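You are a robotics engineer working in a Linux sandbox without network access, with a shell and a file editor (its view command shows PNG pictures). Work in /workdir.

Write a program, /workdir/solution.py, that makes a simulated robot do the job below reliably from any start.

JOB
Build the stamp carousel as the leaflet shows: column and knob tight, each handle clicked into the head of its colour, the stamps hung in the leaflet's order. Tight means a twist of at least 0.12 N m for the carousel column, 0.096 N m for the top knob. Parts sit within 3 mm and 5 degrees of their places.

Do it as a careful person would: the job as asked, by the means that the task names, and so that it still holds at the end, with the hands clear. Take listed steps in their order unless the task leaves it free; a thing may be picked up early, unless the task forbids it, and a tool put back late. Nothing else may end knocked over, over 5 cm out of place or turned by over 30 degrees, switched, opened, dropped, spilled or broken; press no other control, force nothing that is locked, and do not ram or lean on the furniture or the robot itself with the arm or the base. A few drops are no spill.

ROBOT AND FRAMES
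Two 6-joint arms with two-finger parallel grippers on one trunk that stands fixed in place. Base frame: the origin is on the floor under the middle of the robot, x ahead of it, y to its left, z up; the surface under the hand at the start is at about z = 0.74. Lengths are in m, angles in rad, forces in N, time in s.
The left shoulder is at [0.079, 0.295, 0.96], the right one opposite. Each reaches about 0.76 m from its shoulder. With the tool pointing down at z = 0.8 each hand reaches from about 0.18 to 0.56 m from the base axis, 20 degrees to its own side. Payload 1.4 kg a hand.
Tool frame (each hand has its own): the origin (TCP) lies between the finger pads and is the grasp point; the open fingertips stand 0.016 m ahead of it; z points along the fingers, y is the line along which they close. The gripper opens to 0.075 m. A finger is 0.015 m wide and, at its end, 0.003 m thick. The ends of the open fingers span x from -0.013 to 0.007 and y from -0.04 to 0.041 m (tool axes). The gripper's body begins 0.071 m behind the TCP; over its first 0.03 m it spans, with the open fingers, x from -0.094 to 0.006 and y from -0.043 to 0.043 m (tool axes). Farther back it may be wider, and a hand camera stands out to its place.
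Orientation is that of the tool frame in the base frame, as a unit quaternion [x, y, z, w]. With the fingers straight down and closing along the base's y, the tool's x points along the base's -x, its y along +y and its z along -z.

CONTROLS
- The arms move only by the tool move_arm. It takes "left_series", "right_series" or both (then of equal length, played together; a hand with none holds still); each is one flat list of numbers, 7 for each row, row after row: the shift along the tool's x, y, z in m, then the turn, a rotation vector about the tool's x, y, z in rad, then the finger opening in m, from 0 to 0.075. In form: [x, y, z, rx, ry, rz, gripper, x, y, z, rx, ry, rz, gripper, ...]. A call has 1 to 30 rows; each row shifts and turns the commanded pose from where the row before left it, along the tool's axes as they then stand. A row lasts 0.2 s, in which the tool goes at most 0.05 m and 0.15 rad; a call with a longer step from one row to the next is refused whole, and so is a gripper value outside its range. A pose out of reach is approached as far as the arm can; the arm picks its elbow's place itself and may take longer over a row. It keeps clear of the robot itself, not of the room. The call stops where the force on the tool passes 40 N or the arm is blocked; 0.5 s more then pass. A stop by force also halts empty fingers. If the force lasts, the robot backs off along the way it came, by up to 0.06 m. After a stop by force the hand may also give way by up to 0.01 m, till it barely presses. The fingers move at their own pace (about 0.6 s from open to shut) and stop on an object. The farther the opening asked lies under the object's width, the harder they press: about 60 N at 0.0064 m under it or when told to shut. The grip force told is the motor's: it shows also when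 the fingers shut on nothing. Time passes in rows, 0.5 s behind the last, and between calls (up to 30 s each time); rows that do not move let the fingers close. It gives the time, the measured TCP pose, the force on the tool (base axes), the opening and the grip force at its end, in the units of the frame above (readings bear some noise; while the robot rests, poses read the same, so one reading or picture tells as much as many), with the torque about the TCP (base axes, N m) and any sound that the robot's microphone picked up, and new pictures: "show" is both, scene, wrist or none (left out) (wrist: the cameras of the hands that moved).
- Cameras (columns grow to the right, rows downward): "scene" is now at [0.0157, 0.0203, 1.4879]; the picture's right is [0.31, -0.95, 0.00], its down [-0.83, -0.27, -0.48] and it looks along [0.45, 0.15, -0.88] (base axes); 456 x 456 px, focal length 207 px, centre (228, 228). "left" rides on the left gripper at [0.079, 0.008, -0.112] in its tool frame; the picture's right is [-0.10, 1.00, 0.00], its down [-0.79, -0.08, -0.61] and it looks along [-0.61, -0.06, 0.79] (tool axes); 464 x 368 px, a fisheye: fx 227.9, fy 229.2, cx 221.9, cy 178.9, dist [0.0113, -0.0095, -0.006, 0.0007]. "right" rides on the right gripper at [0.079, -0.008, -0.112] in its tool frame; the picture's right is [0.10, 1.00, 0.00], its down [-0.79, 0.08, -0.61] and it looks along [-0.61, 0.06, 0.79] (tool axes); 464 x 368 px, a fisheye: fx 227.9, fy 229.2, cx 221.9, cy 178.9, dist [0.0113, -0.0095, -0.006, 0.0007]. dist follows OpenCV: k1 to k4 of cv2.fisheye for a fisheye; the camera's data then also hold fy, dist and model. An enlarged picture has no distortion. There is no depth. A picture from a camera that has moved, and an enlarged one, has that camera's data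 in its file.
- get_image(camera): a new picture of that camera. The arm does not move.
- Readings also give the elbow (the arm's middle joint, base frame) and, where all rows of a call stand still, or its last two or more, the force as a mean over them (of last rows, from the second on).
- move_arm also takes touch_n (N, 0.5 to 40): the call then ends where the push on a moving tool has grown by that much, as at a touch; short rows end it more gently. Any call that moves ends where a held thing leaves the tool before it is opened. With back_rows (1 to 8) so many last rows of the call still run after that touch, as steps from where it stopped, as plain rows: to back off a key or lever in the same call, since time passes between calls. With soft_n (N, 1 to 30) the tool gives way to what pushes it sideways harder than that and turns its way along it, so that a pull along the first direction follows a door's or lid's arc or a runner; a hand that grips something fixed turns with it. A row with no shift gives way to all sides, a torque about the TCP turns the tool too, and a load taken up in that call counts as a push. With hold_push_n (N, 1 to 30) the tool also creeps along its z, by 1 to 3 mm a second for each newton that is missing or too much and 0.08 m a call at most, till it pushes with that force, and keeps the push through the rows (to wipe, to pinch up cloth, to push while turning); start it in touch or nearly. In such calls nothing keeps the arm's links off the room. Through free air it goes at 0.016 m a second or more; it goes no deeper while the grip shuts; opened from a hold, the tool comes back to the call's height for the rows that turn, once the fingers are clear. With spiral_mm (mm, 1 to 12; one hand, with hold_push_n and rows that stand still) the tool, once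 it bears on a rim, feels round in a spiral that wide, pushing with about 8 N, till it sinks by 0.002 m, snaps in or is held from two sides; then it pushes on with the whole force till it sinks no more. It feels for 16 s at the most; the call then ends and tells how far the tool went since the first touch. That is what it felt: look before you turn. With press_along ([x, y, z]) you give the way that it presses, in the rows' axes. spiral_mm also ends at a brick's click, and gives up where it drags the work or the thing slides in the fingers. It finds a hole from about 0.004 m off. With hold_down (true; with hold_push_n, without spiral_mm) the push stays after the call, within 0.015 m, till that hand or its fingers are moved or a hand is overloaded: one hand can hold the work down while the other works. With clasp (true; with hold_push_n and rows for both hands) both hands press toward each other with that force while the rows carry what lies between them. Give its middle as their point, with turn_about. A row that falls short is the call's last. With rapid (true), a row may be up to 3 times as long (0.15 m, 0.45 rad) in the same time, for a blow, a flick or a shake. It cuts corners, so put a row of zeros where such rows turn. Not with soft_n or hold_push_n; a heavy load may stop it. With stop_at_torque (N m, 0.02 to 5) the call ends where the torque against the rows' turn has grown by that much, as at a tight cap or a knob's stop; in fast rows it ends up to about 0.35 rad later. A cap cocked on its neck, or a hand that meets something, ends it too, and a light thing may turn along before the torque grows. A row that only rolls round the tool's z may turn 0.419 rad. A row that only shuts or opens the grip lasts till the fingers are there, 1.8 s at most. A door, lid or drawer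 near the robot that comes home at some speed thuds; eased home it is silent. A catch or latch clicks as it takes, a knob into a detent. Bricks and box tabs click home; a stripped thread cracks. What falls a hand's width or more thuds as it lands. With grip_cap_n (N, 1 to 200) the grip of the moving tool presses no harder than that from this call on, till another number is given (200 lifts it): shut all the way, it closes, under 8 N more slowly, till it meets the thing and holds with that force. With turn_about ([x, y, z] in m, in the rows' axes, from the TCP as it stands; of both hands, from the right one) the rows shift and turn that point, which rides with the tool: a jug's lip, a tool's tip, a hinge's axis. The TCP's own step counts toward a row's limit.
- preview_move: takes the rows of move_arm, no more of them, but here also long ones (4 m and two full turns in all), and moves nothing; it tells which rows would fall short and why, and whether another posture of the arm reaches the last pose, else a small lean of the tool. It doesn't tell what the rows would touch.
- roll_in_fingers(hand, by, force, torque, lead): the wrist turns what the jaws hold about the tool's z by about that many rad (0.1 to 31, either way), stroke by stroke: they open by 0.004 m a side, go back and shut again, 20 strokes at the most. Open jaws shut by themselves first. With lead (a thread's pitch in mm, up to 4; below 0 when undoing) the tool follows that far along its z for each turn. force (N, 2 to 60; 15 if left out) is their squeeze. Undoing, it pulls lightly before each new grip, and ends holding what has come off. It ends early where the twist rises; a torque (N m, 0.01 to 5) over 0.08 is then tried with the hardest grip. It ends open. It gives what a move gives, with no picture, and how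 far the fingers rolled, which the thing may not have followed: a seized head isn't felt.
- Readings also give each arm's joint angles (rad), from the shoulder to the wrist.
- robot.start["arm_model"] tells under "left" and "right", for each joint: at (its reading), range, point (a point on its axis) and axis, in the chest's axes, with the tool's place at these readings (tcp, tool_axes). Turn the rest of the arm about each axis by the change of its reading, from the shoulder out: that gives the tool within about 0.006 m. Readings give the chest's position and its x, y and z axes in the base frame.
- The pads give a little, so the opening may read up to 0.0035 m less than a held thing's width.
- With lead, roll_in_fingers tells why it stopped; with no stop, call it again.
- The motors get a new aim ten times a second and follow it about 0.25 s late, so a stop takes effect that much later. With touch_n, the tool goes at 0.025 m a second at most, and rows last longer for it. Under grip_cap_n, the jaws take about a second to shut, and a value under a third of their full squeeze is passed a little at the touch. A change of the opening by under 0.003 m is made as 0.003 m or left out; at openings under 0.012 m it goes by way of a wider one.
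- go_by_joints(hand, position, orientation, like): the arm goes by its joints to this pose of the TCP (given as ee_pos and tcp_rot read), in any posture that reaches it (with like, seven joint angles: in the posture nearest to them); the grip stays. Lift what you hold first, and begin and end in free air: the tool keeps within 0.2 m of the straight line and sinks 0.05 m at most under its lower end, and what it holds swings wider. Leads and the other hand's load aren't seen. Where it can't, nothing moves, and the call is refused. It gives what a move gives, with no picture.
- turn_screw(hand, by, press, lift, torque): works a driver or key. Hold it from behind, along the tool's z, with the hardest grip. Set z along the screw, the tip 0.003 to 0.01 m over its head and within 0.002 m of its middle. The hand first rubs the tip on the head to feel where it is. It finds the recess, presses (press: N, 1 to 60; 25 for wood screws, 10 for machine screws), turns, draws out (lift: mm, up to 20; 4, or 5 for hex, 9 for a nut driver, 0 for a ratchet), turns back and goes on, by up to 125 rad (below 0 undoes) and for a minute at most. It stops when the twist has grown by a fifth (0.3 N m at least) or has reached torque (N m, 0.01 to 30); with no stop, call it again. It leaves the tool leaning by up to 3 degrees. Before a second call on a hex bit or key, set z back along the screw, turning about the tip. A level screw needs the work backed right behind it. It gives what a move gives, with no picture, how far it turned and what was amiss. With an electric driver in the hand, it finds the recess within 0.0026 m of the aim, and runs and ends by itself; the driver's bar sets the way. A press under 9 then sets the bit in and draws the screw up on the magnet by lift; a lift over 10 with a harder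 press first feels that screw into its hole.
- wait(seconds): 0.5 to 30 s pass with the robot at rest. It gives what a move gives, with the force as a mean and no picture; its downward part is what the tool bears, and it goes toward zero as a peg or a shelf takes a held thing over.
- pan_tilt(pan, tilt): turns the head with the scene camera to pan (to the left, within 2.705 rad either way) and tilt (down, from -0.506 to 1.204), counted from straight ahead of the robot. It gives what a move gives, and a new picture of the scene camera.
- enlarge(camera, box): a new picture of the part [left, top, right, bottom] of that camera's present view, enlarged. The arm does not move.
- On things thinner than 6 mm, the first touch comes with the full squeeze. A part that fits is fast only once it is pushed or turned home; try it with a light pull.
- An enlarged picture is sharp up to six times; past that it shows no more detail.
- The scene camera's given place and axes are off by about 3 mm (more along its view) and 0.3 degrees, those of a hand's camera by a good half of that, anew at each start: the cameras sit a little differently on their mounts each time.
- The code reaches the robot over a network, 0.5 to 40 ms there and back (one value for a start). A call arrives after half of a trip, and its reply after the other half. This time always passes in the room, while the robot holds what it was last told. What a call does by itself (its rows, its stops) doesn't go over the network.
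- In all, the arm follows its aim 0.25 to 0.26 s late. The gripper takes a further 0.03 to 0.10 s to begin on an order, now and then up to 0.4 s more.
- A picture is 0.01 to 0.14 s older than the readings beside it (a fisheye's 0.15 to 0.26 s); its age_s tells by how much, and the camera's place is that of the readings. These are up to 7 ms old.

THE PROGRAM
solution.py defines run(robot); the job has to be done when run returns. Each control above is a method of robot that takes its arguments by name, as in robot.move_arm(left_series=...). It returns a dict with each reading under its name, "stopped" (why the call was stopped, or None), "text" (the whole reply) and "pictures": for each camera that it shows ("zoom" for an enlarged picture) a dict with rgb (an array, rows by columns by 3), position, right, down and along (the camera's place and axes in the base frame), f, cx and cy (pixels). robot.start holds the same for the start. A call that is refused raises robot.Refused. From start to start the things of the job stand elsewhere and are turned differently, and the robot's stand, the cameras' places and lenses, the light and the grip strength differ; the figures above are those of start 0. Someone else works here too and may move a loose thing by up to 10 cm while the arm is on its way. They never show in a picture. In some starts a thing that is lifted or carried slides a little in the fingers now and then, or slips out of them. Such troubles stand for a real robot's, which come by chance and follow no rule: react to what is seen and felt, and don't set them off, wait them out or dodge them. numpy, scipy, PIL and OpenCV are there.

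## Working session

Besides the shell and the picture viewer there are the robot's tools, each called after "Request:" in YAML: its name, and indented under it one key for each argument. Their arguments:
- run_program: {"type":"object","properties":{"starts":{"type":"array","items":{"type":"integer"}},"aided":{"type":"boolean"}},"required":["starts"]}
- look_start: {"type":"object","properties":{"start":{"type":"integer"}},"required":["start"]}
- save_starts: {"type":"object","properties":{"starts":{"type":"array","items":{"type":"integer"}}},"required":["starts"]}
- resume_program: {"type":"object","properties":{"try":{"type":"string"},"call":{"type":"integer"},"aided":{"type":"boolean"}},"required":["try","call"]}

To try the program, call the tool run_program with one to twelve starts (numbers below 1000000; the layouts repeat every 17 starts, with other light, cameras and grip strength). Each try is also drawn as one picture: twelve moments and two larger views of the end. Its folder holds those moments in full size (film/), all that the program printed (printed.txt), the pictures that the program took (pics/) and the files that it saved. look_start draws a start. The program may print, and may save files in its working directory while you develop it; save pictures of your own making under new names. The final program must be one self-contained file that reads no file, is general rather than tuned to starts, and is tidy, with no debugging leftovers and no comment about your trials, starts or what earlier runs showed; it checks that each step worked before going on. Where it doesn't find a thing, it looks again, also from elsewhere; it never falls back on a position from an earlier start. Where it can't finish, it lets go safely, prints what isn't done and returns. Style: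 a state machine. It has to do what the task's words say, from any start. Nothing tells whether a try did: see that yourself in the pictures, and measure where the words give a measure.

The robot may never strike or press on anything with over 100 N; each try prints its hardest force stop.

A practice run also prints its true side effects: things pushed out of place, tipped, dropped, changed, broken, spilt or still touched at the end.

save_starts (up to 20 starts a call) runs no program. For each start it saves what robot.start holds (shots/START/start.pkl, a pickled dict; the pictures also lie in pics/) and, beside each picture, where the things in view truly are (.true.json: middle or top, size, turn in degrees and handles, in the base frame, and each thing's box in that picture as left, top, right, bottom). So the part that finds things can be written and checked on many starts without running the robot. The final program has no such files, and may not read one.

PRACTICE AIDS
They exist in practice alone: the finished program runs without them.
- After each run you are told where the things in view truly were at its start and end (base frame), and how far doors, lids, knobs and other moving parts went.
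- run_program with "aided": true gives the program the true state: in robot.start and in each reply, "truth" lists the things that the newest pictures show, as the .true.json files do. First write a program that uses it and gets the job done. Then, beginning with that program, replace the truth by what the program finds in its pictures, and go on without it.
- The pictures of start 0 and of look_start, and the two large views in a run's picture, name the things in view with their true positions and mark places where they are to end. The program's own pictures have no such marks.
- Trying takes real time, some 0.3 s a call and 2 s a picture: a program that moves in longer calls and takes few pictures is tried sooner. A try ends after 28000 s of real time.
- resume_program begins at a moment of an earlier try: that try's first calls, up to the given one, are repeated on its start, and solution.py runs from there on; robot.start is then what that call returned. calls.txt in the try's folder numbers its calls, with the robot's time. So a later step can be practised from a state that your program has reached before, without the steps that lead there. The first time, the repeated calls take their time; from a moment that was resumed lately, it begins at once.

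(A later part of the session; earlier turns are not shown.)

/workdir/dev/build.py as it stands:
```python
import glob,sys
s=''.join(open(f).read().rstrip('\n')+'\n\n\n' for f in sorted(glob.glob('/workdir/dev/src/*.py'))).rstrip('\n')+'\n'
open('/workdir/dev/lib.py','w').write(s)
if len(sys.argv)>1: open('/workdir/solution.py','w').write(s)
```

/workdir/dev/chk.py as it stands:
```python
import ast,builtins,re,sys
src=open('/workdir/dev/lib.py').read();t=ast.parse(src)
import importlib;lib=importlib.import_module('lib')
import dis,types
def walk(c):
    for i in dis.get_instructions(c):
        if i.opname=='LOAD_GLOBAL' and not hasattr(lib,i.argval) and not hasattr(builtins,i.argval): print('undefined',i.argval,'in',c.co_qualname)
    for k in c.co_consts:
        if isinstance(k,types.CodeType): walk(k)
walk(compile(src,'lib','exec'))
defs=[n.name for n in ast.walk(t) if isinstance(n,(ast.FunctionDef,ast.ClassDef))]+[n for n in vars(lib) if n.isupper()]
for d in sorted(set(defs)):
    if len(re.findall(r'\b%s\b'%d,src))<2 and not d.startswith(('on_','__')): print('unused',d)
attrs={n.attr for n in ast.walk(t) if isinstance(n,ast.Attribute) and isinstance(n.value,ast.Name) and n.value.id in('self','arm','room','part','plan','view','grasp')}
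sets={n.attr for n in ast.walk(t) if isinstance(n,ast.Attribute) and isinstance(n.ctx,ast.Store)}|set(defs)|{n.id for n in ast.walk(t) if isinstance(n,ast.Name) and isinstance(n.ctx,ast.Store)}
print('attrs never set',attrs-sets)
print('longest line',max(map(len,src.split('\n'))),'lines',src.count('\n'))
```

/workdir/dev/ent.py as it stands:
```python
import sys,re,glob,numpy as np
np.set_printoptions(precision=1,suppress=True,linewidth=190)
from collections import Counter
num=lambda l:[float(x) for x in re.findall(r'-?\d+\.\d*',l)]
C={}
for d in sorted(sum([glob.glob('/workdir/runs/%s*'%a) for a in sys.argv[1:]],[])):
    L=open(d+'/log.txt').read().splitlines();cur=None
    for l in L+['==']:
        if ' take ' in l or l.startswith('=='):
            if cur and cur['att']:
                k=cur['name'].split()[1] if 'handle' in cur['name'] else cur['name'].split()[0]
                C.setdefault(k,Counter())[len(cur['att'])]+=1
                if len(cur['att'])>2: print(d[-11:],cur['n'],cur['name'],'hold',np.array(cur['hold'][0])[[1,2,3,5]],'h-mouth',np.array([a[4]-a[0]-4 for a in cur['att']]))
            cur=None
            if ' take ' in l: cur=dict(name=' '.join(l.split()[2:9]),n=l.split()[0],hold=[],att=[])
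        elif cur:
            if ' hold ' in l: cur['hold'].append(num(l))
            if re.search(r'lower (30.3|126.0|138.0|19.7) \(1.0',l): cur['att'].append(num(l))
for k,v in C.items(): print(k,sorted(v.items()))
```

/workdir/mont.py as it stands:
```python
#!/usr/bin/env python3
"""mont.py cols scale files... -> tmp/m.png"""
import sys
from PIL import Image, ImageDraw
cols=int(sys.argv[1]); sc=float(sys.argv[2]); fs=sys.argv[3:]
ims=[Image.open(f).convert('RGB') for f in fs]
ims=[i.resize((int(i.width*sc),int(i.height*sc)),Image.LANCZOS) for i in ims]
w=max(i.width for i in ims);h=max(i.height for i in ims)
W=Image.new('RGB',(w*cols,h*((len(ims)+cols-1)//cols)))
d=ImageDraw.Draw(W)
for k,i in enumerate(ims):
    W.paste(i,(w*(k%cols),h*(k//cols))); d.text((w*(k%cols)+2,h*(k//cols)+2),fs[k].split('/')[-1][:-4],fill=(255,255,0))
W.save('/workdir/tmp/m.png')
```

```bash
cd /workdir/dev; cat src/30_arm.py; python3 build.py; python3 chk.py; python3 ent.py 056 | head -80
```

```text
# ---------------------------------------------------------------- one arm

class Setback(Exception):
    """A step did not go as meant; the job looks round and takes it up again."""


STIFFNESS = np.array([80, 80, 80, 12, 10, 10])


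class Calibration:
    """How the true arm differs from its readings, learnt from sightings by the hand camera.

    A joint has an offset, sags under the arm's weight, gives under its motor's pull (the aim less the reading),
    and has play."""

    BASE, MOUNT, OFFSET, SAG, GIVE, PLAY = (slice(6 * k, 6 * k + 6) for k in range(6))
    USUAL = np.r_[np.zeros(18), 0, 0, 0, 3, 2, 0, -250, -90, -40, -150, -180, -150, 1.5, 0, 0, 1.5, 1.2, 1] / 1000
    SPREAD = np.r_[20, 20, 20, 25, 25, 25, 1.5, 1.5, 1.5, 3, 3, 3, 30, 40, 40, 60, 60, 60,
                   0.1, 1.5, 2, 5, 5, 3, 70, 40, 30, 60, 60, 60, 0.5, 0.1, 0.1, 1.5, 1.5, 1.5] / 1000

    def __init__(self, side):
        self.side, self.sightings = side, []
        self.use(self.USUAL.copy())

    def use(self, x):
        self.x = x
        self.base = moved(np.eye(4), x[self.BASE], SHOULDER[self.side])
        self.mount = camera_mount(self.side) @ moved(np.eye(4), x[self.MOUNT], np.zeros(3))

    def causes(self, q, pull):
        load = gravity_load(self.side, q)
        return np.array([np.ones(6), load, pull, np.tanh((load / STIFFNESS - pull) / [0.0015, 1, 1, 0.005, 0.005, 0.005])])

    def error(self, causes):
        return (self.x[12:].reshape(4, 6) * causes).sum(0)

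    def learn(self, q, pull, camera, info):
        floor = np.diag(np.repeat([0.0004, 0.0015], 3) ** 2)
        info = np.linalg.inv(np.linalg.inv(info + np.eye(6)) + floor)
        self.sightings = self.sightings[:10] + self.sightings[10:][-30:] + [(q, self.causes(q, pull), camera, info)]
        for _ in range(4 if len(self.sightings) < 10 else 1):
            H = np.diag(self.SPREAD ** -2.0)
            b = H @ (self.USUAL - self.x)
            for q, causes, camera, info in self.sightings:
                a = q + self.error(causes)
                own = chain(self.side, a)[0] @ self.mount
                T = self.base @ own
                Jq = np.kron(np.eye(2), self.base[:3, :3]) @ jacobian(self.side, a, own[:3, 3])
                Jb = np.eye(6)
                Jb[:3, 3:] = np.cross(np.eye(3), T[:3, 3] - SHOULDER[self.side]).T
                J = np.hstack([Jb, np.kron(np.eye(2), T[:3, :3]), *(Jq * cause for cause in causes)])
                miss = np.r_[camera[:3, 3] - T[:3, 3], rotvec(camera[:3, :3] @ T[:3, :3].T)]
                W = info / (1 + miss @ info @ miss / 30)
                H, b = H + J.T @ W @ J, b + J.T @ W @ miss
            self.use(self.x + np.linalg.solve(H, b))


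class Arm:
    """Moves one arm in true joint angles (a), making up for its friction and its calibration."""

    LEAST_STEP = np.array([1.0, 7.0, 4.0, 3.0, 3.0, 2.0]) / 1000
    EARLY = np.array([0, 0, 0, 0.4, 0.5, 0.5])
    RESTING = np.array([0.5, 0, 0, 0, 0.3, 0.3])

    # How far a motor's aim must lead its reading, plainly and for each N m of load, and how far that load makes it droop.
    FRICTION, LOAD_FRICTION, DROOP = np.array([(9.5, 7.2, 4.2, 10.1, 11.5, 11.4), (0, 1.9, 1.8, 6, 13, 0), (0, 0.4, 0.5, 1, 6.6, 0)]) / 1000

    def __init__(self, robot, side):
        self.robot, self.side, self.cal = robot, side, Calibration(side)
        self.trim = np.zeros((2, 6))
        self.take_readings(robot.start)
        self.grip, self.weight, self.clicked = min(self.opening, 0.075), 0.0, False
        self.reset_aim()

    def take_readings(self, reply):
        self.q, self.opening, self.reply = read_joints(self.side, reply), reply[self.side + '_opening'], reply

    @property
    def a(self):
        return self.q + self.cal.error(self.cal.causes(self.q, self.aim - self.q))

    @property
    def T(self):
        return self.pose_at(self.a)

    @property
    def camera(self):
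        return self.T @ self.cal.mount

    def pose_at(self, a):
        return self.cal.base @ chain(self.side, a)[0]

    def room_to_move(self, a):
        """How far each joint is from its ends. The straighter the elbow, the farther the wrist may be from where it is read."""
        q = a - self.cal.x[Calibration.OFFSET]
        room = np.minimum(np.minimum(q, a) - LOWEST, HIGHEST - np.maximum(q, a))
        room[..., 3] -= 0.04 / np.maximum(a[..., 2] - FORE_BEND, 0.2)
        return room

    def joints_for(self, T, spare=0.035):
        a = inverse_chain(self.side, inv(self.cal.base) @ T)
        return np.where(np.all(self.room_to_move(a) > spare, -1)[..., None], a, np.nan)

    def send(self, aims, grip, **options):
        """Command the motors through these angles. Long steps are split, and no rounding of a row is left to add up."""
        rows = []
        for aim in aims:
            aim = np.clip(aim, LOWEST - [0, 0, 0.08, 0, 0, 0] + 0.004, HIGHEST - 0.004)
            for count in range(1, 40):
                T = chain(self.side, np.linspace(self.aim, aim, count + 1))[0]
                steps = inv(T[:-1]) @ T[1:]
                if norm(steps[:, :3, 3]).max() < 0.048 and norm(rotvec(steps[:, :3, :3])).max() < 0.145:
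                    break
            for goal in T[1:]:
                step = inv(self.told) @ goal
                rows.append(np.r_[step[:3, 3], rotvec(step[:3, :3]), grip].round(4))
                self.told = self.told @ pose(rot(rows[-1][3:6]), rows[-1][:3])
            self.aim = aim
        self.grip = grip
        for first in range(0, len(rows), 30):
            self.take_readings(self.robot.move_arm(**{self.side + '_series': np.ravel(rows[first:first + 30]).tolist()}, **options))
            self.clicked |= any(word in str(self.reply.get('heard')) for word in ('snap', 'click'))
            reason = self.reply['stopped'] or 'out of reach' in self.reply['text'] and 'a pose is out of reach'
            if reason:
                self.reset_aim()
                raise Setback('the %s arm stopped: %s' % (self.side, reason))

    def reset_aim(self):
        """Set the commanded pose to where the arm is."""
        T = chain(self.side, self.q)[0]
        position, orientation = T[:3, 3].round(4), Rot.from_matrix(T[:3, :3]).as_quat().round(4)
        self.aim, self.told = self.q, pose(Rot.from_quat(orientation).as_matrix(), position)
        with suppress(self.robot.Refused):
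            self.take_readings(self.robot.go_by_joints(hand=self.side, position=position.tolist(), orientation=orientation.tolist()))

    def aim_for(self, a, force, way):
        """The aims that bring the joints to these true angles, each moving its way, while the tool gives a force."""
        torque, load = jacobian(self.side, a)[:3].T @ (force + self.weight * UP), gravity_load(self.side, a)
        pull = torque / STIFFNESS
        lead = way * (self.FRICTION + self.LOAD_FRICTION * np.abs(load - torque)) - self.DROOP * load
        lead += (self.trim * [1 + way, 1 - way]).mean(0)
        return a + pull + lead - self.cal.error(self.cal.causes(a - self.cal.x[Calibration.OFFSET], pull))

    def follow(self, path, grip=None, force=(0, 0, 0), dwell=2, **options):
        """Lead each motor past its friction along true joint angles. Gives what each fell short by, and its last run."""
        aims, way, now, run = [], self.RESTING, self.a, np.zeros(6)
        for a in path:
            step = np.where(np.abs(a - now) > 0.0007, a - now, 0)
            way = np.where(step, np.sign(step), way)
            now, run = now + step, np.where(step * run < 0, 0, run) + step
            aims.append(self.aim_for(now, force, way))
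        aims = list(aims + self.EARLY * np.diff([*path, path[-1]], axis=0))
        aims += [aims[-1]] * dwell + [self.aim_for(now, force, self.RESTING)]
        self.send(aims, self.grip if grip is None else grip, **options)
        return now - self.a, run

    def move(self, path, grip=None, least=0.008, gain=0.1, **options):
        """Follow a path through free air, and learn the friction from what it falls short by."""
        short, run = self.follow(path, grip, **options)
        if np.abs(short).max() > 0.09 or norm(jacobian(self.side, self.a)[:3] @ short) > 0.02:
            self.reset_aim()
            raise Setback('the %s arm did not get to where it was sent' % self.side)
        self.trim = np.clip(self.trim + gain * np.clip(short, -0.008, 0.008) * [run > least, run < -least], -0.01, 0.01)

    def line(self, T, about=(0, 0, 0), step=0.006, partly=False):
        """Joint angles on a straight way to the tool pose T, or on as much of it as is in reach."""
        path = self.joints_for(slide(self.T, T, about, step), 0.0)
        reached = ~np.isnan(path).any(1)
        if not (partly or reached.all()):
            raise Setback('a straight move is out of reach of the %s arm' % self.side)
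        return path[reached] if reached.any() else self.a[None]

    def settle(self, T, about):
        """Bring a point of the tool over its place in T by small steps of as few joints as will do."""
        scale, trim = np.array([1, 1, 0.35, 0.04, 0.04, 0.02]), self.trim
        for within in np.linspace(0.0007, 0.0021, 7):
            now = self.T
            miss = scale * np.r_[carry(T, about) - carry(now, about), rotvec(T[:3, :3] @ now[:3, :3].T)]
            if norm(miss[:3]) < within and norm(miss[3:]) < 1.4 * within:
                break
            a = self.a
            J = scale[:, None] * (np.kron(np.eye(2), self.cal.base[:3, :3]) @
                                  jacobian(self.side, a, carry(chain(self.side, a)[0], about)))
            steps = []
            for used in (np.arange(1, 64)[:, None] >> np.arange(6)) & 1:
                step = np.linalg.lstsq(J * used, miss, rcond=None)[0] * used
                doubt = used * (0.001 + np.maximum(self.LEAST_STEP - np.abs(step), 0))
                steps.append((np.sum((J @ step - miss) ** 2) + np.sum((J * doubt) ** 2), step))
            self.move([a + min(steps, key=lambda entry: entry[0])[1]], least=0.001, gain=0.4)
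        self.trim = trim

    def take_aim(self, tip, goal, within=0.0004):
        """Set the arm so that the shoulder alone would lower a point of the tool to the goal. Gives the angles there.

        Short steps stick, so a joint that is off backs away and takes a run-up."""
        extra = np.zeros(6)
        for left in range(8, -1, -1):
            a = self.a
            point = carry(chain(self.side, a)[0], tip)
            J = self.cal.base[:3, :3] @ jacobian(self.side, a, point)[:3]
            levers = np.cross(unit(J[:, 0]), unit(J[:, 1])) @ J
            used = [0, 1, 3 if abs(levers[3]) > 0.5 * abs(levers[2]) else 2]
            step = np.zeros(6)
            step[used] = np.linalg.solve(J[:, used], goal - carry(self.cal.base, point))
            if np.abs(step).max() > 0.08:
                raise Setback('the %s arm is not where it should be' % self.side)
            levers[:2] = norm(J[:, 0]), 0
            off = np.abs(step * levers) > within * (1 + (left < 4) / 2)
            if not left or not off.any():
                return a + step * (np.arange(6) == 1)
            run_up = 0.004 * off * np.where(J[2] > 0.02, 1, -1)
            self.follow([a + (step + extra) * off + k * run_up for k in (3, 3, 2, 1, 0)], dwell=1)
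            extra += 0.5 * off * np.clip(a + step - self.a, -0.008, 0.008)

    def paced(self, corners, step=0.035, turn=0.12):
        """Joint angles for each row through the corners, easing in and out."""
        corners = np.array([self.a, *corners])
        fine = np.concatenate([corners[:1]] + [np.linspace(a, b, 9)[1:] for a, b in zip(corners, corners[1:])])
        T = chain(self.side, fine)[0]
        steps = inv(T[:-1]) @ T[1:]
        time = np.r_[0, np.cumsum(np.maximum(norm(steps[:, :3, 3]) / step, norm(rotvec(steps[:, :3, :3])) / turn) + 1e-9)]
        t = np.linspace(0, 1, int(time[-1] * 1.2) + 3)[1:]
        t = time[-1] * (t - 0.8 * np.sin(2 * np.pi * t) / (2 * np.pi) * np.abs(1 - 2 * t))
        return np.stack([np.interp(t, time, fine[:, j]) for j in range(6)], 1)

    def picture(self):
        """A picture from the hand. It is older than the readings, so it counts only once these have stood still."""
        for _ in range(5):
            before = self.q
            self.send([self.aim], self.grip, show='wrist')
            if np.abs(self.q - before).max() < 0.003:
                break
        return self.reply['pictures'][self.side]

    def set_grip(self, opening, **options):
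        self.send([self.aim] * 2, opening, **options)
attrs never set set()
longest line 146 lines 2218
056_start48 [513] orange handle right grip 0 lean 60 hold [   1.5    0.6   -3.5 -301.4] h-mouth [ 1.6  1.5  1.4 -7.2]
056_start50 [665] yellow handle left grip 0 lean 60 hold [-0.4  0.3  0.  -0.9] h-mouth [-0.1  0.  -0.3  0.   0.1  0.  -8.6]
056_start50 [1131] purple handle left grip 0 lean 60 hold [-0.6  0.1 -0.   0.3] h-mouth [ 0.1  0.3 -6.7]
056_start54 [328] knob left grip 0 lean 0 merit hold [ 0.1  0.6  0.  -0.6] h-mouth [ 3.1  3.3  3.4 -1.4  3.5  3.3  1.6  1.7]
column [(1, 9), (2, 1)]
wheel [(1, 10)]
collar [(1, 10)]
knob [(1, 8), (2, 2), (8, 1)]
handle [(1, 50), (2, 7), (3, 1), (4, 1), (7, 1)]
```

```bash
cd /workdir/dev; cat src/20_vision.py
```

```text
# ---------------------------------------------------------------- seeing

GAMMA = 1.5


class View:
    """A picture with its camera; T is the camera's pose (x right, y down, z along)."""

    CONTRAST = np.float32([[0.58, 1.1, 0.6], [0.58, -1.1, 0.6], [0.58, 0, -1.2]]) / GAMMA

    def __init__(self, picture, T=None):
        self.rgb = picture['rgb']
        axes = np.column_stack([picture['right'], picture['down'], picture['along']])
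        self.told = pose(Rot.from_matrix(axes).as_matrix(), picture['position'])
        self.T = self.told if T is None else T
        self.f = np.array([picture['f'], picture.get('fy', picture['f'])])
        self.c = np.array([picture['cx'], picture['cy']]) - 0.5
        self.dist = picture['dist'] if picture.get('model') == 'fisheye' else None
        self.size = np.array(self.rgb.shape[1::-1])
        self.light = cv2.GaussianBlur((self.rgb.astype(np.float32) + 25) ** GAMMA, (0, 0), 0.8)
        self.blind = np.zeros(self.rgb.shape[:2], bool)

    def project(self, P):
        d = (np.asarray(P) - self.T[:3, 3]) @ self.T[:3, :3]
        if self.dist is None:
            return self.c + self.f * d[..., :2] / np.maximum(d[..., 2:], 1e-4)
        r = np.linalg.norm(d[..., :2], axis=-1, keepdims=True) + 1e-12
        t = np.arctan2(r, d[..., 2:])
        return self.c + self.f * d[..., :2] / r * t * np.polyval([*self.dist[::-1], 1], np.minimum(t, 1.5) ** 2)

    def ray(self, uv):
        m = (np.asarray(uv, float) - self.c) / self.f
        if self.dist is None:
            d = np.concatenate([m, np.ones_like(m[..., :1])], -1)
        else:
            t = r = np.linalg.norm(m, axis=-1, keepdims=True) + 1e-12
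            for _ in range(5):
                t = r / np.polyval([*self.dist[::-1], 1], t * t)
            d = np.concatenate([m / r * np.sin(t), np.cos(t)], -1)
        return d / np.linalg.norm(d, axis=-1, keepdims=True) @ self.T[:3, :3].T

    def at_height(self, uv, z):
        d = self.ray(uv)
        return self.T[:3, 3] + d * ((z - self.T[2, 3]) / d[..., 2:])

    def shows(self, uv, border=2):
        ok = np.all((uv >= border) & (uv < self.size - 1 - border), axis=-1)
        ij = np.clip(np.nan_to_num(uv), 0, self.size - 1).round().astype(int)
        return ok & ~self.blind[ij[..., 1], ij[..., 0]]

    def cover(self, blocks, T):
        """The pixels that convex blocks cover, as a window of the picture and a mask in it."""
        if self.dist is not None:
            blocks = [np.concatenate([(b[:, None] * t + b * (1 - t)).reshape(-1, 3) for t in (0.5, 0.25)])
                      if len(b) == 8 else b for b in blocks]
        corners = [np.clip(self.project(carry(T, block)), -3000, 3000) for block in blocks]
        low = np.clip(np.vstack(corners).min(0) - 8, 0, self.size - 1).astype(int)
        high = np.clip(np.vstack(corners).max(0) + 9, low + 1, self.size).astype(int)
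        mask = np.zeros((high - low)[::-1], np.uint8)
        for uv in corners:
            cv2.fillConvexPoly(mask, cv2.convexHull((16 * (uv - low)).astype(np.int32)), 1, shift=4)
        return np.s_[low[1]:high[1], low[0]:high[0]], mask

    def mask(self, blocks, T, rim=2):
        window, mask = self.cover(blocks, T)
        self.blind[window] |= grown(mask, rim)

    def mask_hand(self, tool, opening):
        self.mask(hand_blocks(opening), tool, int(1.5 + 0.008 * self.f[0]))
        if self.dist is not None:
            self.blind[int(self.c[1] + 0.45 * self.f[1]):] = True

    def sample(self, uv):
        uv = uv.astype(np.float32)
        return cv2.remap(self.light, uv[..., 0], uv[..., 1], cv2.INTER_LINEAR, borderMode=cv2.BORDER_REPLICATE)

    @cached_property
    def slopes(self):
        """For twelve directions, how much of an edge runs across each, and how much the light rises along it."""
        tones = np.log(self.light) @ self.CONTRAST
        gx, gy = cv2.Sobel(tones, -1, 1, 0) / 8, cv2.Sobel(tones, -1, 0, 1) / 8
        xx, xy, yy = (gx * gx).sum(2), (gx * gy).sum(2), (gy * gy).sum(2)
        angle, size = 0.5 * np.arctan2(2 * xy, xx - yy), np.sqrt(xx + yy)
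        size = np.maximum(size - cv2.GaussianBlur(size, (0, 0), 1.5), 0)
        size = size / (size + 0.006) * ~self.blind
        maps = np.empty((12, 2, *size.shape), np.float32)
        for layers, way in zip(maps, np.arange(12, dtype=np.float32) * np.pi / 12):
            edge = size * np.cos(2 * (angle - way)).clip(-0.5, 1) ** 3
            rise = edge.clip(0) * np.sign(gx[..., 0] * np.cos(way) + gy[..., 0] * np.sin(way))
            layers[:] = [cv2.GaussianBlur(layer, (0, 0), 1.1) for layer in (edge, rise)]
        return maps

    def matches(self, uv, normal, low, high):
        """How well edge points match at every second shift from low to high."""
        total = np.zeros(((high - low) // 2 + 1)[::-1], np.float32)
        for corner, way in zip(uv.round().astype(int) + low, ways(normal) % 12):
            skip = np.maximum(0, (1 - corner) // 2)
            u, v = corner + 2 * skip
            target = total[skip[1]:, skip[0]:]
            edge = self.slopes[way, 0, v:v + 2 * target.shape[0]:2, u:u + 2 * target.shape[1]:2]
            target[:edge.shape[0], :edge.shape[1]] += edge
        return total / max(len(uv), 1)

    def match(self, shape, T, shifts, others=()):
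        """How well the shape's edges match at each shift in space.

        The shiny column is known best by its steps and by the shade along its sides."""
        P, uv, normal = contour(self, shape, T, others, 3.0)
        u, v = np.clip(self.project(P + shifts[:, None]).round().astype(int), 0, self.size - 1).transpose(2, 0, 1)
        way = ways(normal)
        edge = self.slopes[way % 12, 0, v, u]
        if shape is not COLUMN:
            return edge.sum(1) / max(len(P), 20)
        step = np.abs(normal @ unit(np.subtract(*self.project(carry(T, [0.1 * UP, 0 * UP]))))) > 0.5
        side = edge + np.where(way < 12, -0.35, 0.35) * self.slopes[way % 12, 1, v, u]
        return (2 * edge[:, step].sum(1) / max(step.sum(), 20) + side[:, ~step].sum(1) / max((~step).sum(), 20)) / 3

    def agreement(self, shape, T, others=()):
        """The share of the shape's edge points at which the picture has an edge that runs the same way."""
        _, uv, normal = contour(self, shape, T, others, 3.0)
        if not len(uv):
            return 0.0
        offset, strength = find_edges(self, uv, normal, 2)
        at, aside = uv + offset[:, None] * normal, np.c_[normal[:, 1], -normal[:, 0]]
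        cross = norm(np.diff(np.log(self.sample(np.stack([at - aside, at + aside], 1))), axis=1) @ self.CONTRAST)[:, 0] / 2
        good = np.clip((strength - 2 * cross) / 0.012, 0, 1) * np.exp(-0.5 * (offset / 1.2) ** 2)
        return good.sum() / max(len(uv), 12)


def ways(normal):
    return np.round(np.arctan2(normal[:, 1], normal[:, 0]) / np.pi * 12).astype(int) % 24


def grown(mask, by):
    return cv2.dilate(mask.astype(np.uint8), cv2.getStructuringElement(cv2.MORPH_ELLIPSE, (2 * by + 1,) * 2)) > 0


def peaks(values, apart, count):
    """The pixels of the highest values that lie apart, with these values."""
    values, found = values.copy(), []
    for _ in range(count):
        _, best, _, at = cv2.minMaxLoc(values)
        found.append((np.array(at), best))
        cv2.circle(values, at, apart, -1, -1)
    return found


def contour(view, shape, T, others=(), spacing=4.0, whole=False):
    """The shape's visible edge points in space, their pixels and their normals in the picture."""
    eye = carry(inv(T), view.T[:3, 3])
    P, D = shape.edges(eye, spacing * norm(eye) / view.f[0])
    P, D = carry(T, P), D @ T[:3, :3].T
    keep = view.shows(view.project(P)) | whole
    for other, To in others:
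        if To is not T and keep.any():
            back = inv(To)
            keep[keep] = ~other.hides(carry(back, P[keep]), carry(back, view.T[:3, 3]), 0.0005)
    P, uv = P[keep], view.project(P[keep])
    along = unit(view.project(P + 1e-4 * D[keep]) - uv)
    return P, uv, np.c_[along[:, 1], -along[:, 0]]


def contours(view, items, others=(), spacing=4.0):
    found = [contour(view, shape, T, [*others, *items], spacing) for shape, T in items]
    return [np.concatenate(x) for x in zip(*found)]


def search(views, shape, T, reach, turns=(0,), others=(), step=0.0012):
    """The best match of the shape's edges among level shifts and turns of T, and its pose."""
    span = np.arange(-int(reach / step), int(reach / step) + 1) * step
    shifts = np.stack(np.meshgrid(span, span, [0]), -1).reshape(-1, 3)
    found = []
    for turn in turns if np.sin(slant(T)) > 0.1 or type(shape) is not Round else (0,):
        tried = turned(T, UP * turn, carry(T, shape.bulb))
        match = np.mean([view.match(shape, tried, shifts, others) for view in views], 0)
        found.append((match.max(), shifted(tried, shifts[match.argmax()])))
    return max(found, key=lambda entry: entry[0])


def find_edges(view, uv, normal, reach):
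    """How far along its normal each point lies from the best edge, and that edge's strength."""
    s = np.arange(-reach - 2, reach + 2.01, 0.5)
    line = uv[:, None] + s[None, :, None] * normal[:, None]
    aside = np.c_[normal[:, 1], -normal[:, 0]][:, None]
    light = sum(view.sample(line + k * aside) for k in (-1.2, 0, 1.2))
    tones = light / light.mean(1, keepdims=True) @ view.CONTRAST
    slope = np.linalg.norm(tones[:, 4:] - tones[:, :-4], axis=2) / 2
    s = s[2:-2]
    slope *= view.shows(line[:, 2:-2], 1)
    mid = slope[:, 1:-1]
    peak = (mid >= slope[:, :-2]) & (mid > slope[:, 2:])
    merit = peak * np.sqrt(mid) * np.exp(-0.5 * (s[1:-1] / (0.8 * reach)) ** 2)
    k, rows = merit.argmax(1) + 1, np.arange(len(uv))
    a, b, c = slope[rows, k - 1], slope[rows, k], slope[rows, k + 1]
    return s[k] + 0.25 * np.clip((c - a) / np.maximum(2 * b - a - c, 1e-9), -1, 1), b * (merit.max(1) > 0)


def edge_rows(view, P, uv, normal, about, reach):
    """Weighted least-squares rows that tie a twist of the points to the edges found."""
    offset, strength = find_edges(view, uv, normal, reach)
    g = np.stack([np.einsum('ij,ij->i', view.project(P + 1e-5 * e) - uv, normal) / 1e-5 for e in np.eye(3)], 1)
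    return np.c_[g, np.cross(P - about, g)], offset, np.clip((strength - 0.008) / 0.04, 0, 1)


def solve_robust(J, offset, weight, info, pull, scale):
    x = np.zeros(J.shape[1])
    for k in range(5):
        w = weight / (1 + ((offset - J @ x) / (scale * (2.5, 1.5, 1, 1, 1)[k])) ** 2) ** 2 / (3 * scale) ** 2
        H = J.T @ (w[:, None] * J)
        x = np.linalg.solve(H + info, J.T @ (w * offset) + info @ pull)
    return x, H


def fit(views, items, about, sigma, others=(), reaches=(8, 5, 3, 2), frame=np.eye(3), M=np.eye(4)):
    """The rigid motion, with spread sigma about a point, that lays the items' edges on the pictures', sought from M on.

    Also gives the share of edge points that were found, and how firmly they fix the motion."""
    B = np.kron(np.eye(2), frame)
    info = B @ np.diag(1 / np.square(sigma)) @ B.T
    support, H = 0.0, np.zeros((6, 6))
    for reach in reaches:
        centre = carry(M, about)
        seen = [(view, contours(view, [(shape, M @ T) for shape, T in items], others)) for view in views]
        rows = [edge_rows(view, *edges, centre, reach) for view, edges in seen if len(edges[0])]
        if not rows:
            return M, 0.0, H
        J, offset, weight = (np.concatenate(x) for x in zip(*rows))
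        x, H = solve_robust(J, offset, weight, info, -np.r_[centre - about, rotvec(M[:3, :3])], max(0.6, reach / 4))
        M = moved(M, x, centre)
        support = np.sum((weight > 0.15) & (np.abs(offset - J @ x) < 1.2)) / max(len(J), 12)
    return M, support, H


def locate(view, items, others, reach):
    """How well and how firmly the things in a picture fix its camera's pose, and that pose.

    The given pose may be off by reach pixels; by a few only if that is 0."""
    def turn_to(roll):
        view.T = given @ pose(rot(UP * roll))
        _, uv, normal = contours(view, items, others)
        near = np.array([reach, reach])
        spot, match = peaks(view.matches(uv, normal, -near, near), 1, 1)[0]
        if not len(uv):
            return 0.0, given
        return match, turned(view.T, swing(view.ray(uv.mean(0) + 2 * spot - near), view.ray(uv.mean(0))), view.T[:3, 3])

    given, found = view.T, []
    starts = best_first([turn_to(roll) for roll in np.linspace(-0.003, 0.003, 1 + reach // 10 * 2) * reach])[:3] if reach else [(1, given)]
    view.T, sigma = given, np.repeat([0.002, 0.008], 3) * (1 + reach / 7)
    for _, start in starts:
        M, support, H = fit([view], items, given[:3, 3], sigma, others, (12, 10, 8, 5, 3, 2, 2) if reach > 12 else (6, 4, 3, 2, 2),
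                            M=given @ inv(start))
        found.append((support, 9 * H, inv(M) @ given))
    return best_first(found)[0]
```

```bash
cd /workdir/runs/056_start54; grep -n "take knob" log.txt; awk '/take knob/{c++} c>=1' log.txt | head -130
```

```text
164:  [328] take knob left grip 0 lean 0 merit -0.12 at [405.6 106.  758. ]
213:  [426] take knob left grip 0 lean 0 merit -0.11 at [407.2 444.5 758. ]
  [328] take knob left grip 0 lean 0 merit -0.12 at [405.6 106.  758. ]
  [330] locate(0) 0.86 [-0.3 -0.6  1.6 -2.7  1.7 -2.5]
  [330] sight knob 0.87 [ 0.1 -0.1 -0.   0. ]
  [334] settle(3) [ 0.   0.8  0.4 -1.1  2.3  1.4]
  [339] settle(4) [ 0.2  0.3  0.1 -1.6 -0.3  7.9]
  [340] took: opening 28.8 (width 29.4)
  [344] locate(0) 0.94 [ 0.  -1.1  2.4  0.2  0.8 -1.3]
  [345] hold 0.65 [ 0.1  0.6  0.  -0.  -0.6 -0. ]
  [345] sight column 0.70 [-0.1  0.1 -0.   1.3]
  [346] lower 147.0 () -> [  0.5   0.8 147.7] [ -3.9 -10.2] from [  0.4   0.3 152. ] [ -0.4 -14.9]
  [349] lower 138.0 (1.0,) -> [  0.3  -0.7 145.1] [-11.   -1.9] from [ -0.3  -0.2 144.9] [ 3.5 -9.7]
  [350] lower 147.0 () -> [  0.   -0.3 146.9] [-5.5  0.7] from [ -0.7  -0.3 145.1] [-11.   -1.9]
  [357] lower 138.0 (1.0,) -> [  0.5  -2.6 145.3] [-4.2 14.3] from [ -1.4  -0.8 145.2] [-3.2 -4.2]
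  [358] lower 147.0 () -> [  0.6   1.2 147.8] [-2.7 -5.3] from [ -2.6  -0.6 145.3] [-4.2 14.3]
  [359] locate(0) 0.90 [ 0.5  0.9  0.2  2.3 -1.7  3.2]
  [360] hold 0.64 [ 0.1 -0.   0.   0.3 -0.4 -0. ]
  [360] sight column 0.68 [-0.1  0.1  0.  -0.1]
  [361] lower 147.0 () -> [  1.9  -0.2 148.1] [-7. -7.] from [  2.2  -1.1 148. ] [-5.  -7.9]
  [371] lower 138.0 (1.0,) -> [  2.3   0.  145.4] [-18.1   6.1] from [ -0.1  -2.5 145.3] [ -2.7 -12.9]
  [372] lower 147.0 () -> [  0.9   1.3 147.3] [-1.9 -8.3] from [  0.2  -2.3 145.4] [-18.1   6.1]
  [377] lower 138.0 (1.0,) -> [ -0.4  -1.2 140.6] [-5.5 -3.9] from [ -2.5  -0.5 143. ] [  9.5 -11.5]
  [378] lower 147.0 () -> [  0.1  -0.2 144.5] [ 9.5 -1.4] from [ -1.2   0.3 140.6] [-5.5 -3.9]
  [379] locate(0) 0.95 [-0.2 -0.7  0.2 -2.2  1.4 -1.9]
  [380] hold 0.66 [ 0.2 -0.1  0.  -0.  -0.6 -0. ]
  [380] sight column 0.81 [-0.3  0.   0.   2.8]
  [381] lower 147.0 () -> [ -0.2  -0.2 146. ] [-0.6 -1.1] from [ -1.1  -0.5 144.7] [10.1  0.1]
  [386] lower 138.0 (1.0,) -> [  0.9   1.  145.5] [-13.3  -2.1] from [  0.6  -0.9 145.1] [-2.1 -2.8]
  [387] lower 147.0 () -> [ -0.1   0.1 146.8] [-3.3 -1.7] from [  1.   -0.8 145.5] [-13.3  -2.1]
  [394] lower 138.0 (1.0,) -> [ -0.2  -1.8 145.3] [-6.7 15.9] from [ -0.5   0.2 145.1] [ 1.7 -6.9]
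  [395] lower 147.0 () -> [  0.6   0.3 147.9] [-6.7 -4.1] from [ -1.8   0.1 145.3] [-6.7 15.9]
  [396] locate(0) 0.94 [-0.6  0.1 -0.   0.1  1.8  2.7]
  [397] hold 0.84 [-1.5 -0.2  1.9  0.1 28.  -0. ]
  [397] sight column 0.77 [-0.2 -0.1  0.  -1.6]
  [398] lower 147.0 () -> [  0.7  -0.5 146.5] [-4.7 -4.1] from [  1.4  -0.4 146. ] [-6.6 23. ]
  [402] lower 138.0 (1.0,) -> [  1.5  -0.8 143.6] [-16.3  -2.1] from [ -0.5  -1.6 143.1] [ 0.5 -3.6]
  [403] lower 147.0 () -> [  0.2  -0.6 147.6] [-1.9 -0.3] from [ -0.7  -1.6 143.6] [-16.3  -2.1]
  [408] lower 138.0 (1.0,) -> [  0.1   0.9 143.7] [-11.5  -1.6] from [  0.9  -0.  143.4] [ 7.1 -2.2]
!! [408] Setback: the knob does not go onto the column
== [408] RECOVER ['knob']  robot 812 s, real 1194 s
  [409] put knob at [404.1 443.4 758. ]
  [411] locate(0) 0.65 [ 0.7 -2.   0.7 -9.9 -5.4 -1.6]
  [411] locate(12) 0.90 [-0.9 -0.7  5.4  2.2 -0.8  1.5]
  [411] hold 0.85 [ 0.  0.  0.  0. -0. -0.]
  [416] locate(0) 0.95 [-0.3  0.3 -0.4 -1.5  3.   3. ]
  [416] sight knob 0.93 [-0.   0.4 -0.   0. ]
== [416] LOOK ['knob']  robot 830 s, real 1218 s
  [426] sight foot 0.60 [ 0.4 -0.1 -0.  -3.5]
  [426] confirm moved knob [ 2. -1. -0. -0.]
== [426] MOUNT ['knob']  robot 835 s, real 1229 s
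  [426] take knob left grip 0 lean 0 merit -0.11 at [407.2 444.5 758. ]
  [428] locate(0) 0.93 [-0.8 -0.8  0.2 -1.8 -1.  -2. ]
  [428] sight knob 0.93 [-0.4  1.1 -0.   0. ]
  [432] settle(3) [-1.3  0.5 -0.4  2.3  5.2  0.4]
  [437] settle(4) [-0.8 -0.4  1.4 -3.8  1.8  1. ]
  [438] took: opening 28.8 (width 29.4)
  [442] locate(0) 0.89 [-0.5  0.5  1.9  1.6  1.6  0.3]
  [443] hold 0.77 [ 0.3  0.4  0.  -0.1 -0.1 -0. ]
  [443] sight column 0.87 [ 0.1 -0.2  0.   2.4]
  [444] lower 147.0 () -> [  0.4  -0.3 145.7] [ 0.4 -2.4] from [  1.    0.4 149.7] [5.3 1.3]
  [446] lower 138.0 (1.0,) -> [ -0.6   0.9 138.8] [ 0.7 -1.3] from [  0.3  -0.  143.1] [ 8.1 -4.9]
  [447] lower 135.3 (3.0,) -> [ -0.6   1.2 138.9] [ 0.1 -3.9] from [ -0.7  -0.7 138.8] [ 0.7 -1.3]
  [448] twist -1.85 -> 0.12 Nm [ -0.6   1.1 138.2] open 28.6
== [448] TIGHTEN ['knob']  robot 877 s, real 1276 s
  [451] twist 1.85 -> 0.04 Nm [  1.    0.6 137.7] open 41.7
  [452] lower 138.2 () -> [  1.    0.8 136.6] [ 0.4 -2.9] from [  0.5  -1.1 137.7] [ 4.1 -4.5]
  [454] twist 0.90 -> 0.08 Nm [ -1.7   1.1 138.3] open 29.1
  [455] twist 0.00 -> 0.04 Nm [ -0.9   0.9 137.9] open 29.1
  [456] twist -0.90 -> 0.10 Nm [ -0.4   0.7 137.6] open 29.1
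  [457] twist -1.85 -> 0.08 Nm [ -1.    0.2 137.5] open 29.1
  [460] twist 1.85 -> 0.02 Nm [  0.5   0.9 137.7] open 40.9
  [461] lower 137.5 () -> [  0.4   0.9 137.7] [-1.5 -4.8] from [  0.8  -0.6 137.7] [-2.  -4.8]
  [463] twist 0.90 -> 0.02 Nm [ -1.3   0.3 137.7] open 28.8
  [464] twist 0.00 -> 0.07 Nm [ -0.6   0.5 137.3] open 28.8
  [465] twist -0.90 -> 0.09 Nm [ -0.2   0.9 137.1] open 28.8
  [466] twist -1.85 -> 0.11 Nm [ -0.5   0.3 137.1] open 28.8
  [469] twist 1.85 -> 0.03 Nm [ -0.1   1.1 137.3] open 42.0
  [470] lower 137.1 () -> [ -0.5   1.2 137. ] [-0.  -7.4] from [  1.1   0.  137.3] [-1.  -6.4]
  [472] twist 0.90 -> 0.05 Nm [ -1.4   0.6 137.1] open 28.8
  [473] twist 0.00 -> 0.03 Nm [ -0.2   1.2 136.4] open 28.8
  [474] twist -0.90 -> 0.07 Nm [  0.2   0.2 136.5] open 28.8
  [475] twist -1.85 -> 0.10 Nm [ -1.   -0.8 136.4] open 28.8
  [478] twist 1.85 -> 0.03 Nm [ -0.    1.3 136.4] open 41.7
  [479] lower 136.4 () -> [  0.3   0.3 136.6] [-1.9 -5.4] from [  1.3  -0.1 136.4] [-1.6 -5.6]
  [481] twist 0.90 -> 0.06 Nm [ -2.2  -0.2 136.1] open 29.1
  [482] twist 0.00 -> 0.05 Nm [ -1.4   0.4 136.1] open 29.1
  [483] twist -0.90 -> 0.09 Nm [ -0.9   1.6 135.9] open 29.1
  [484] twist -1.85 -> 0.08 Nm [ -0.1   1.2 135.7] open 29.1
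  [487] twist 1.85 -> 0.04 Nm [  0.2   2.3 134.4] open 40.9
  [488] lower 135.7 () -> [ -0.8   1.6 135.7] [ 1.9 -8.3] from [  2.2  -0.5 134.4] [ 6.1 -7.5]
  [490] twist 0.90 -> 0.08 Nm [ -1.5   0.3 135.3] open 28.8
  [491] twist 0.00 -> 0.06 Nm [ -0.1   0.5 135.1] open 28.8
  [492] twist -0.90 -> 0.09 Nm [ -0.2   0.2 134.9] open 28.8
  [493] twist -1.85 -> 0.14 Nm [ -0.9  -0.2 134.5] open 28.8
  [496] twist 1.85 -> -0.00 Nm [ -0.2   1.  133.4] open 41.7
  [497] lower 134.5 () -> [ -0.5   0.4 133.6] [ 4.4 -7.7] from [  1.    0.  133.4] [ 3.8 -9.2]
  [499] twist 0.90 -> 0.06 Nm [ -1.8   0.1 134.2] open 28.8
  [500] twist 0.00 -> 0.06 Nm [ -0.6   1.5 134. ] open 28.8
  [501] twist -0.90 -> 0.08 Nm [ -0.1   0.8 133.9] open 28.8
  [502] twist -1.85 -> 0.14 Nm [ -0.7   0.2 133.8] open 28.8
  [505] twist 1.85 -> 0.01 Nm [  0.2   1.  133.2] open 40.9
  [506] lower 133.8 () -> [ -0.4   0.6 132.8] [ 1.5 -8.5] from [  1.   -0.3 133.2] [  3.6 -11.2]
  [508] twist 0.90 -> 0.06 Nm [ -1.3   1.2 133.3] open 29.1
  [509] twist 0.00 -> 0.08 Nm [ -0.6   1.2 133.2] open 29.1
  [510] twist -0.90 -> 0.07 Nm [  0.1   0.7 132.9] open 29.1
  [511] twist -1.85 -> 0.12 Nm [ -0.6  -0.  132.9] open 29.1
  [514] twist 1.85 -> -0.05 Nm [ -0.4   1.3 131.8] open 40.9
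  [515] lower 132.9 () -> [ -0.6   1.2 132. ] [  3.2 -11.2] from [  1.3   0.3 131.8] [  5.3 -11. ]
  [517] twist 0.90 -> 0.06 Nm [ -1.2   1.3 132.4] open 28.6
  [518] twist 0.00 -> 0.04 Nm [ -0.3   0.5 132.2] open 28.6
  [519] twist -0.90 -> 0.08 Nm [  0.    0.8 132.2] open 28.6
  [520] twist -1.85 -> 0.09 Nm [ -1.2  -0.6 132. ] open 28.6
  [523] twist 1.85 -> -0.02 Nm [  0.1   1.1 131.9] open 41.7
  [524] lower 132.0 () -> [ -0.1   1.1 131.8] [ 0.4 -9.1] from [  1.1  -0.2 131.9] [ 3.4 -8.9]
  [526] twist 0.90 -> 0.09 Nm [ -1.2   1.1 132. ] open 29.1
  [527] twist 0.00 -> 0.08 Nm [ -0.6   1.4 131.4] open 29.1
  [528] twist -0.90 -> 0.13 Nm [  0.1   0.8 131.2] open 29.1
  [529] twist -1.85 -> 0.12 Nm [ -1.1  -0.1 131. ] open 29.1
  [532] twist 1.85 -> -0.01 Nm [  0.1   1.6 130.4] open 40.9
  [533] lower 131.0 () -> [  0.1   1.  130.4] [  2.1 -10.6] from [  1.6  -0.3 130.4] [  2.4 -11.6]
  [535] twist 0.90 -> 0.10 Nm [ -1.3   0.7 130.7] open 28.8
  [536] twist 0.00 -> 0.07 Nm [ -0.3   0.7 130.7] open 28.8
  [537] twist -0.90 -> 0.13 Nm [  0.2   0.2 130.1] open 28.8
  [538] twist -1.85 -> 0.11 Nm [ -1.    0.2 130.1] open 28.8
  [541] twist 1.85 -> -0.02 Nm [  0.5   0.9 129.8] open 42.0
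  [542] lower 130.1 () -> [  1.1   0.9 129.7] [  2.1 -13.3] from [  0.8  -0.6 129.8] [  4.5 -13.2]
  [544] twist 0.90 -> 0.16 Nm [ -1.3   0.1 130. ] open 28.6
  [545] twist 0.00 -> 0.33 Nm [ -1.1  -0.2 129.3] open 28.8
  [547] twist -1.00 -> 0.05 Nm [ -0.2   0.  127.8] open 41.7
  [548] lower 130.0 () -> [ -0.    0.1 129. ] [  0.9 -14.4] from [ -0.1  -0.2 127.8] [  5.6 -15.4]
  [550] twist -1.30 -> 0.30 Nm [ -0.1  -0.9 129.9] open 28.6
```

```bash
cd /workdir/runs/056_start54; grep -E "^(344|345|396|397|442|443) " pics.txt; ls v | grep -E "^0(345|397|443)"; python3 /workdir/mont.py 3 0.8 v/0345_0.jpg v/0397_0.jpg v/0443_0.jpg; cat /workdir/dev/t12.py | head -40; grep -h " hold " ../056_*/log.txt | awk '{print $3}' | sort -n | awk '{a[NR]=$1} END{for(i=1;i<=10;i++) printf "%s ", a[int(NR*i/10)]; print NR}'
```

```text
344 385_left.png
345 386_zoom.png
396 439_left.png
397 440_zoom.png
442 486_left.png
443 487_zoom.png
0345_0.jpg
0345_1.jpg
0397_0.jpg
0397_1.jpg
0443_0.jpg
0443_1.jpg
from dbg import *
np.set_printoptions(precision=3)
import re
def moves(run):
    D={}
    for l in open('/workdir/runs/%s/moves.txt'%run):
        D[int(l.split()[0])]=(l.split()[1],np.array(eval(re.search(r'a (\[.*?\])',l)[1])))
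    return D
def report(run,c,n):
    J=ck(run,c);side,a=moves(run)[n];arm=J.arms[side=='r'];T,pts,axes=chain(arm.side,a);T=arm.cal.base@T;pts=carry(arm.cal.base,pts)
    print(run,n,side,a,'tcp',T[:3,3],'\n elbow',pts[2],'wrist',pts[3],'centre',pts[4],'cam',carry(T,[.088,0,-.124]),'\n tool axes',T[:3,:3].T.round(2).tolist())
    B=hand_balls(.036);P=carry(T,B[:,:3])
    for p in J.room.parts.values():
        if p.T is None: continue
        d=p.shape.distance(carry(inv(p.T),P))-B[:,3];e=p.shape.distance(carry(inv(p.T),pts[3:5]))
        if d.min()<.02 or e.min()<.11: print('  ',p.name,p.place,'hand %.3f'%d.min(),B[d.argmin()],'wrist,centre',e, 'in tool',carry(inv(T),p.place))
    d=P[:,2]-B[:,3]-TABLE;print('   table',d.min(),B[d.argmin()])
    d=PLATFORM[0].distance(carry(inv(PLATFORM[1]),P))-B[:,3];print('   platform',d.min(),B[d.argmin()])
if __name__=='__main__':
    report('052_start45',483,494);report('052_start45',483,495);report('052_start39',675,699)
0.71 0.77 0.82 0.85 0.87 0.90 0.91 0.93 0.96 1.00 246
```

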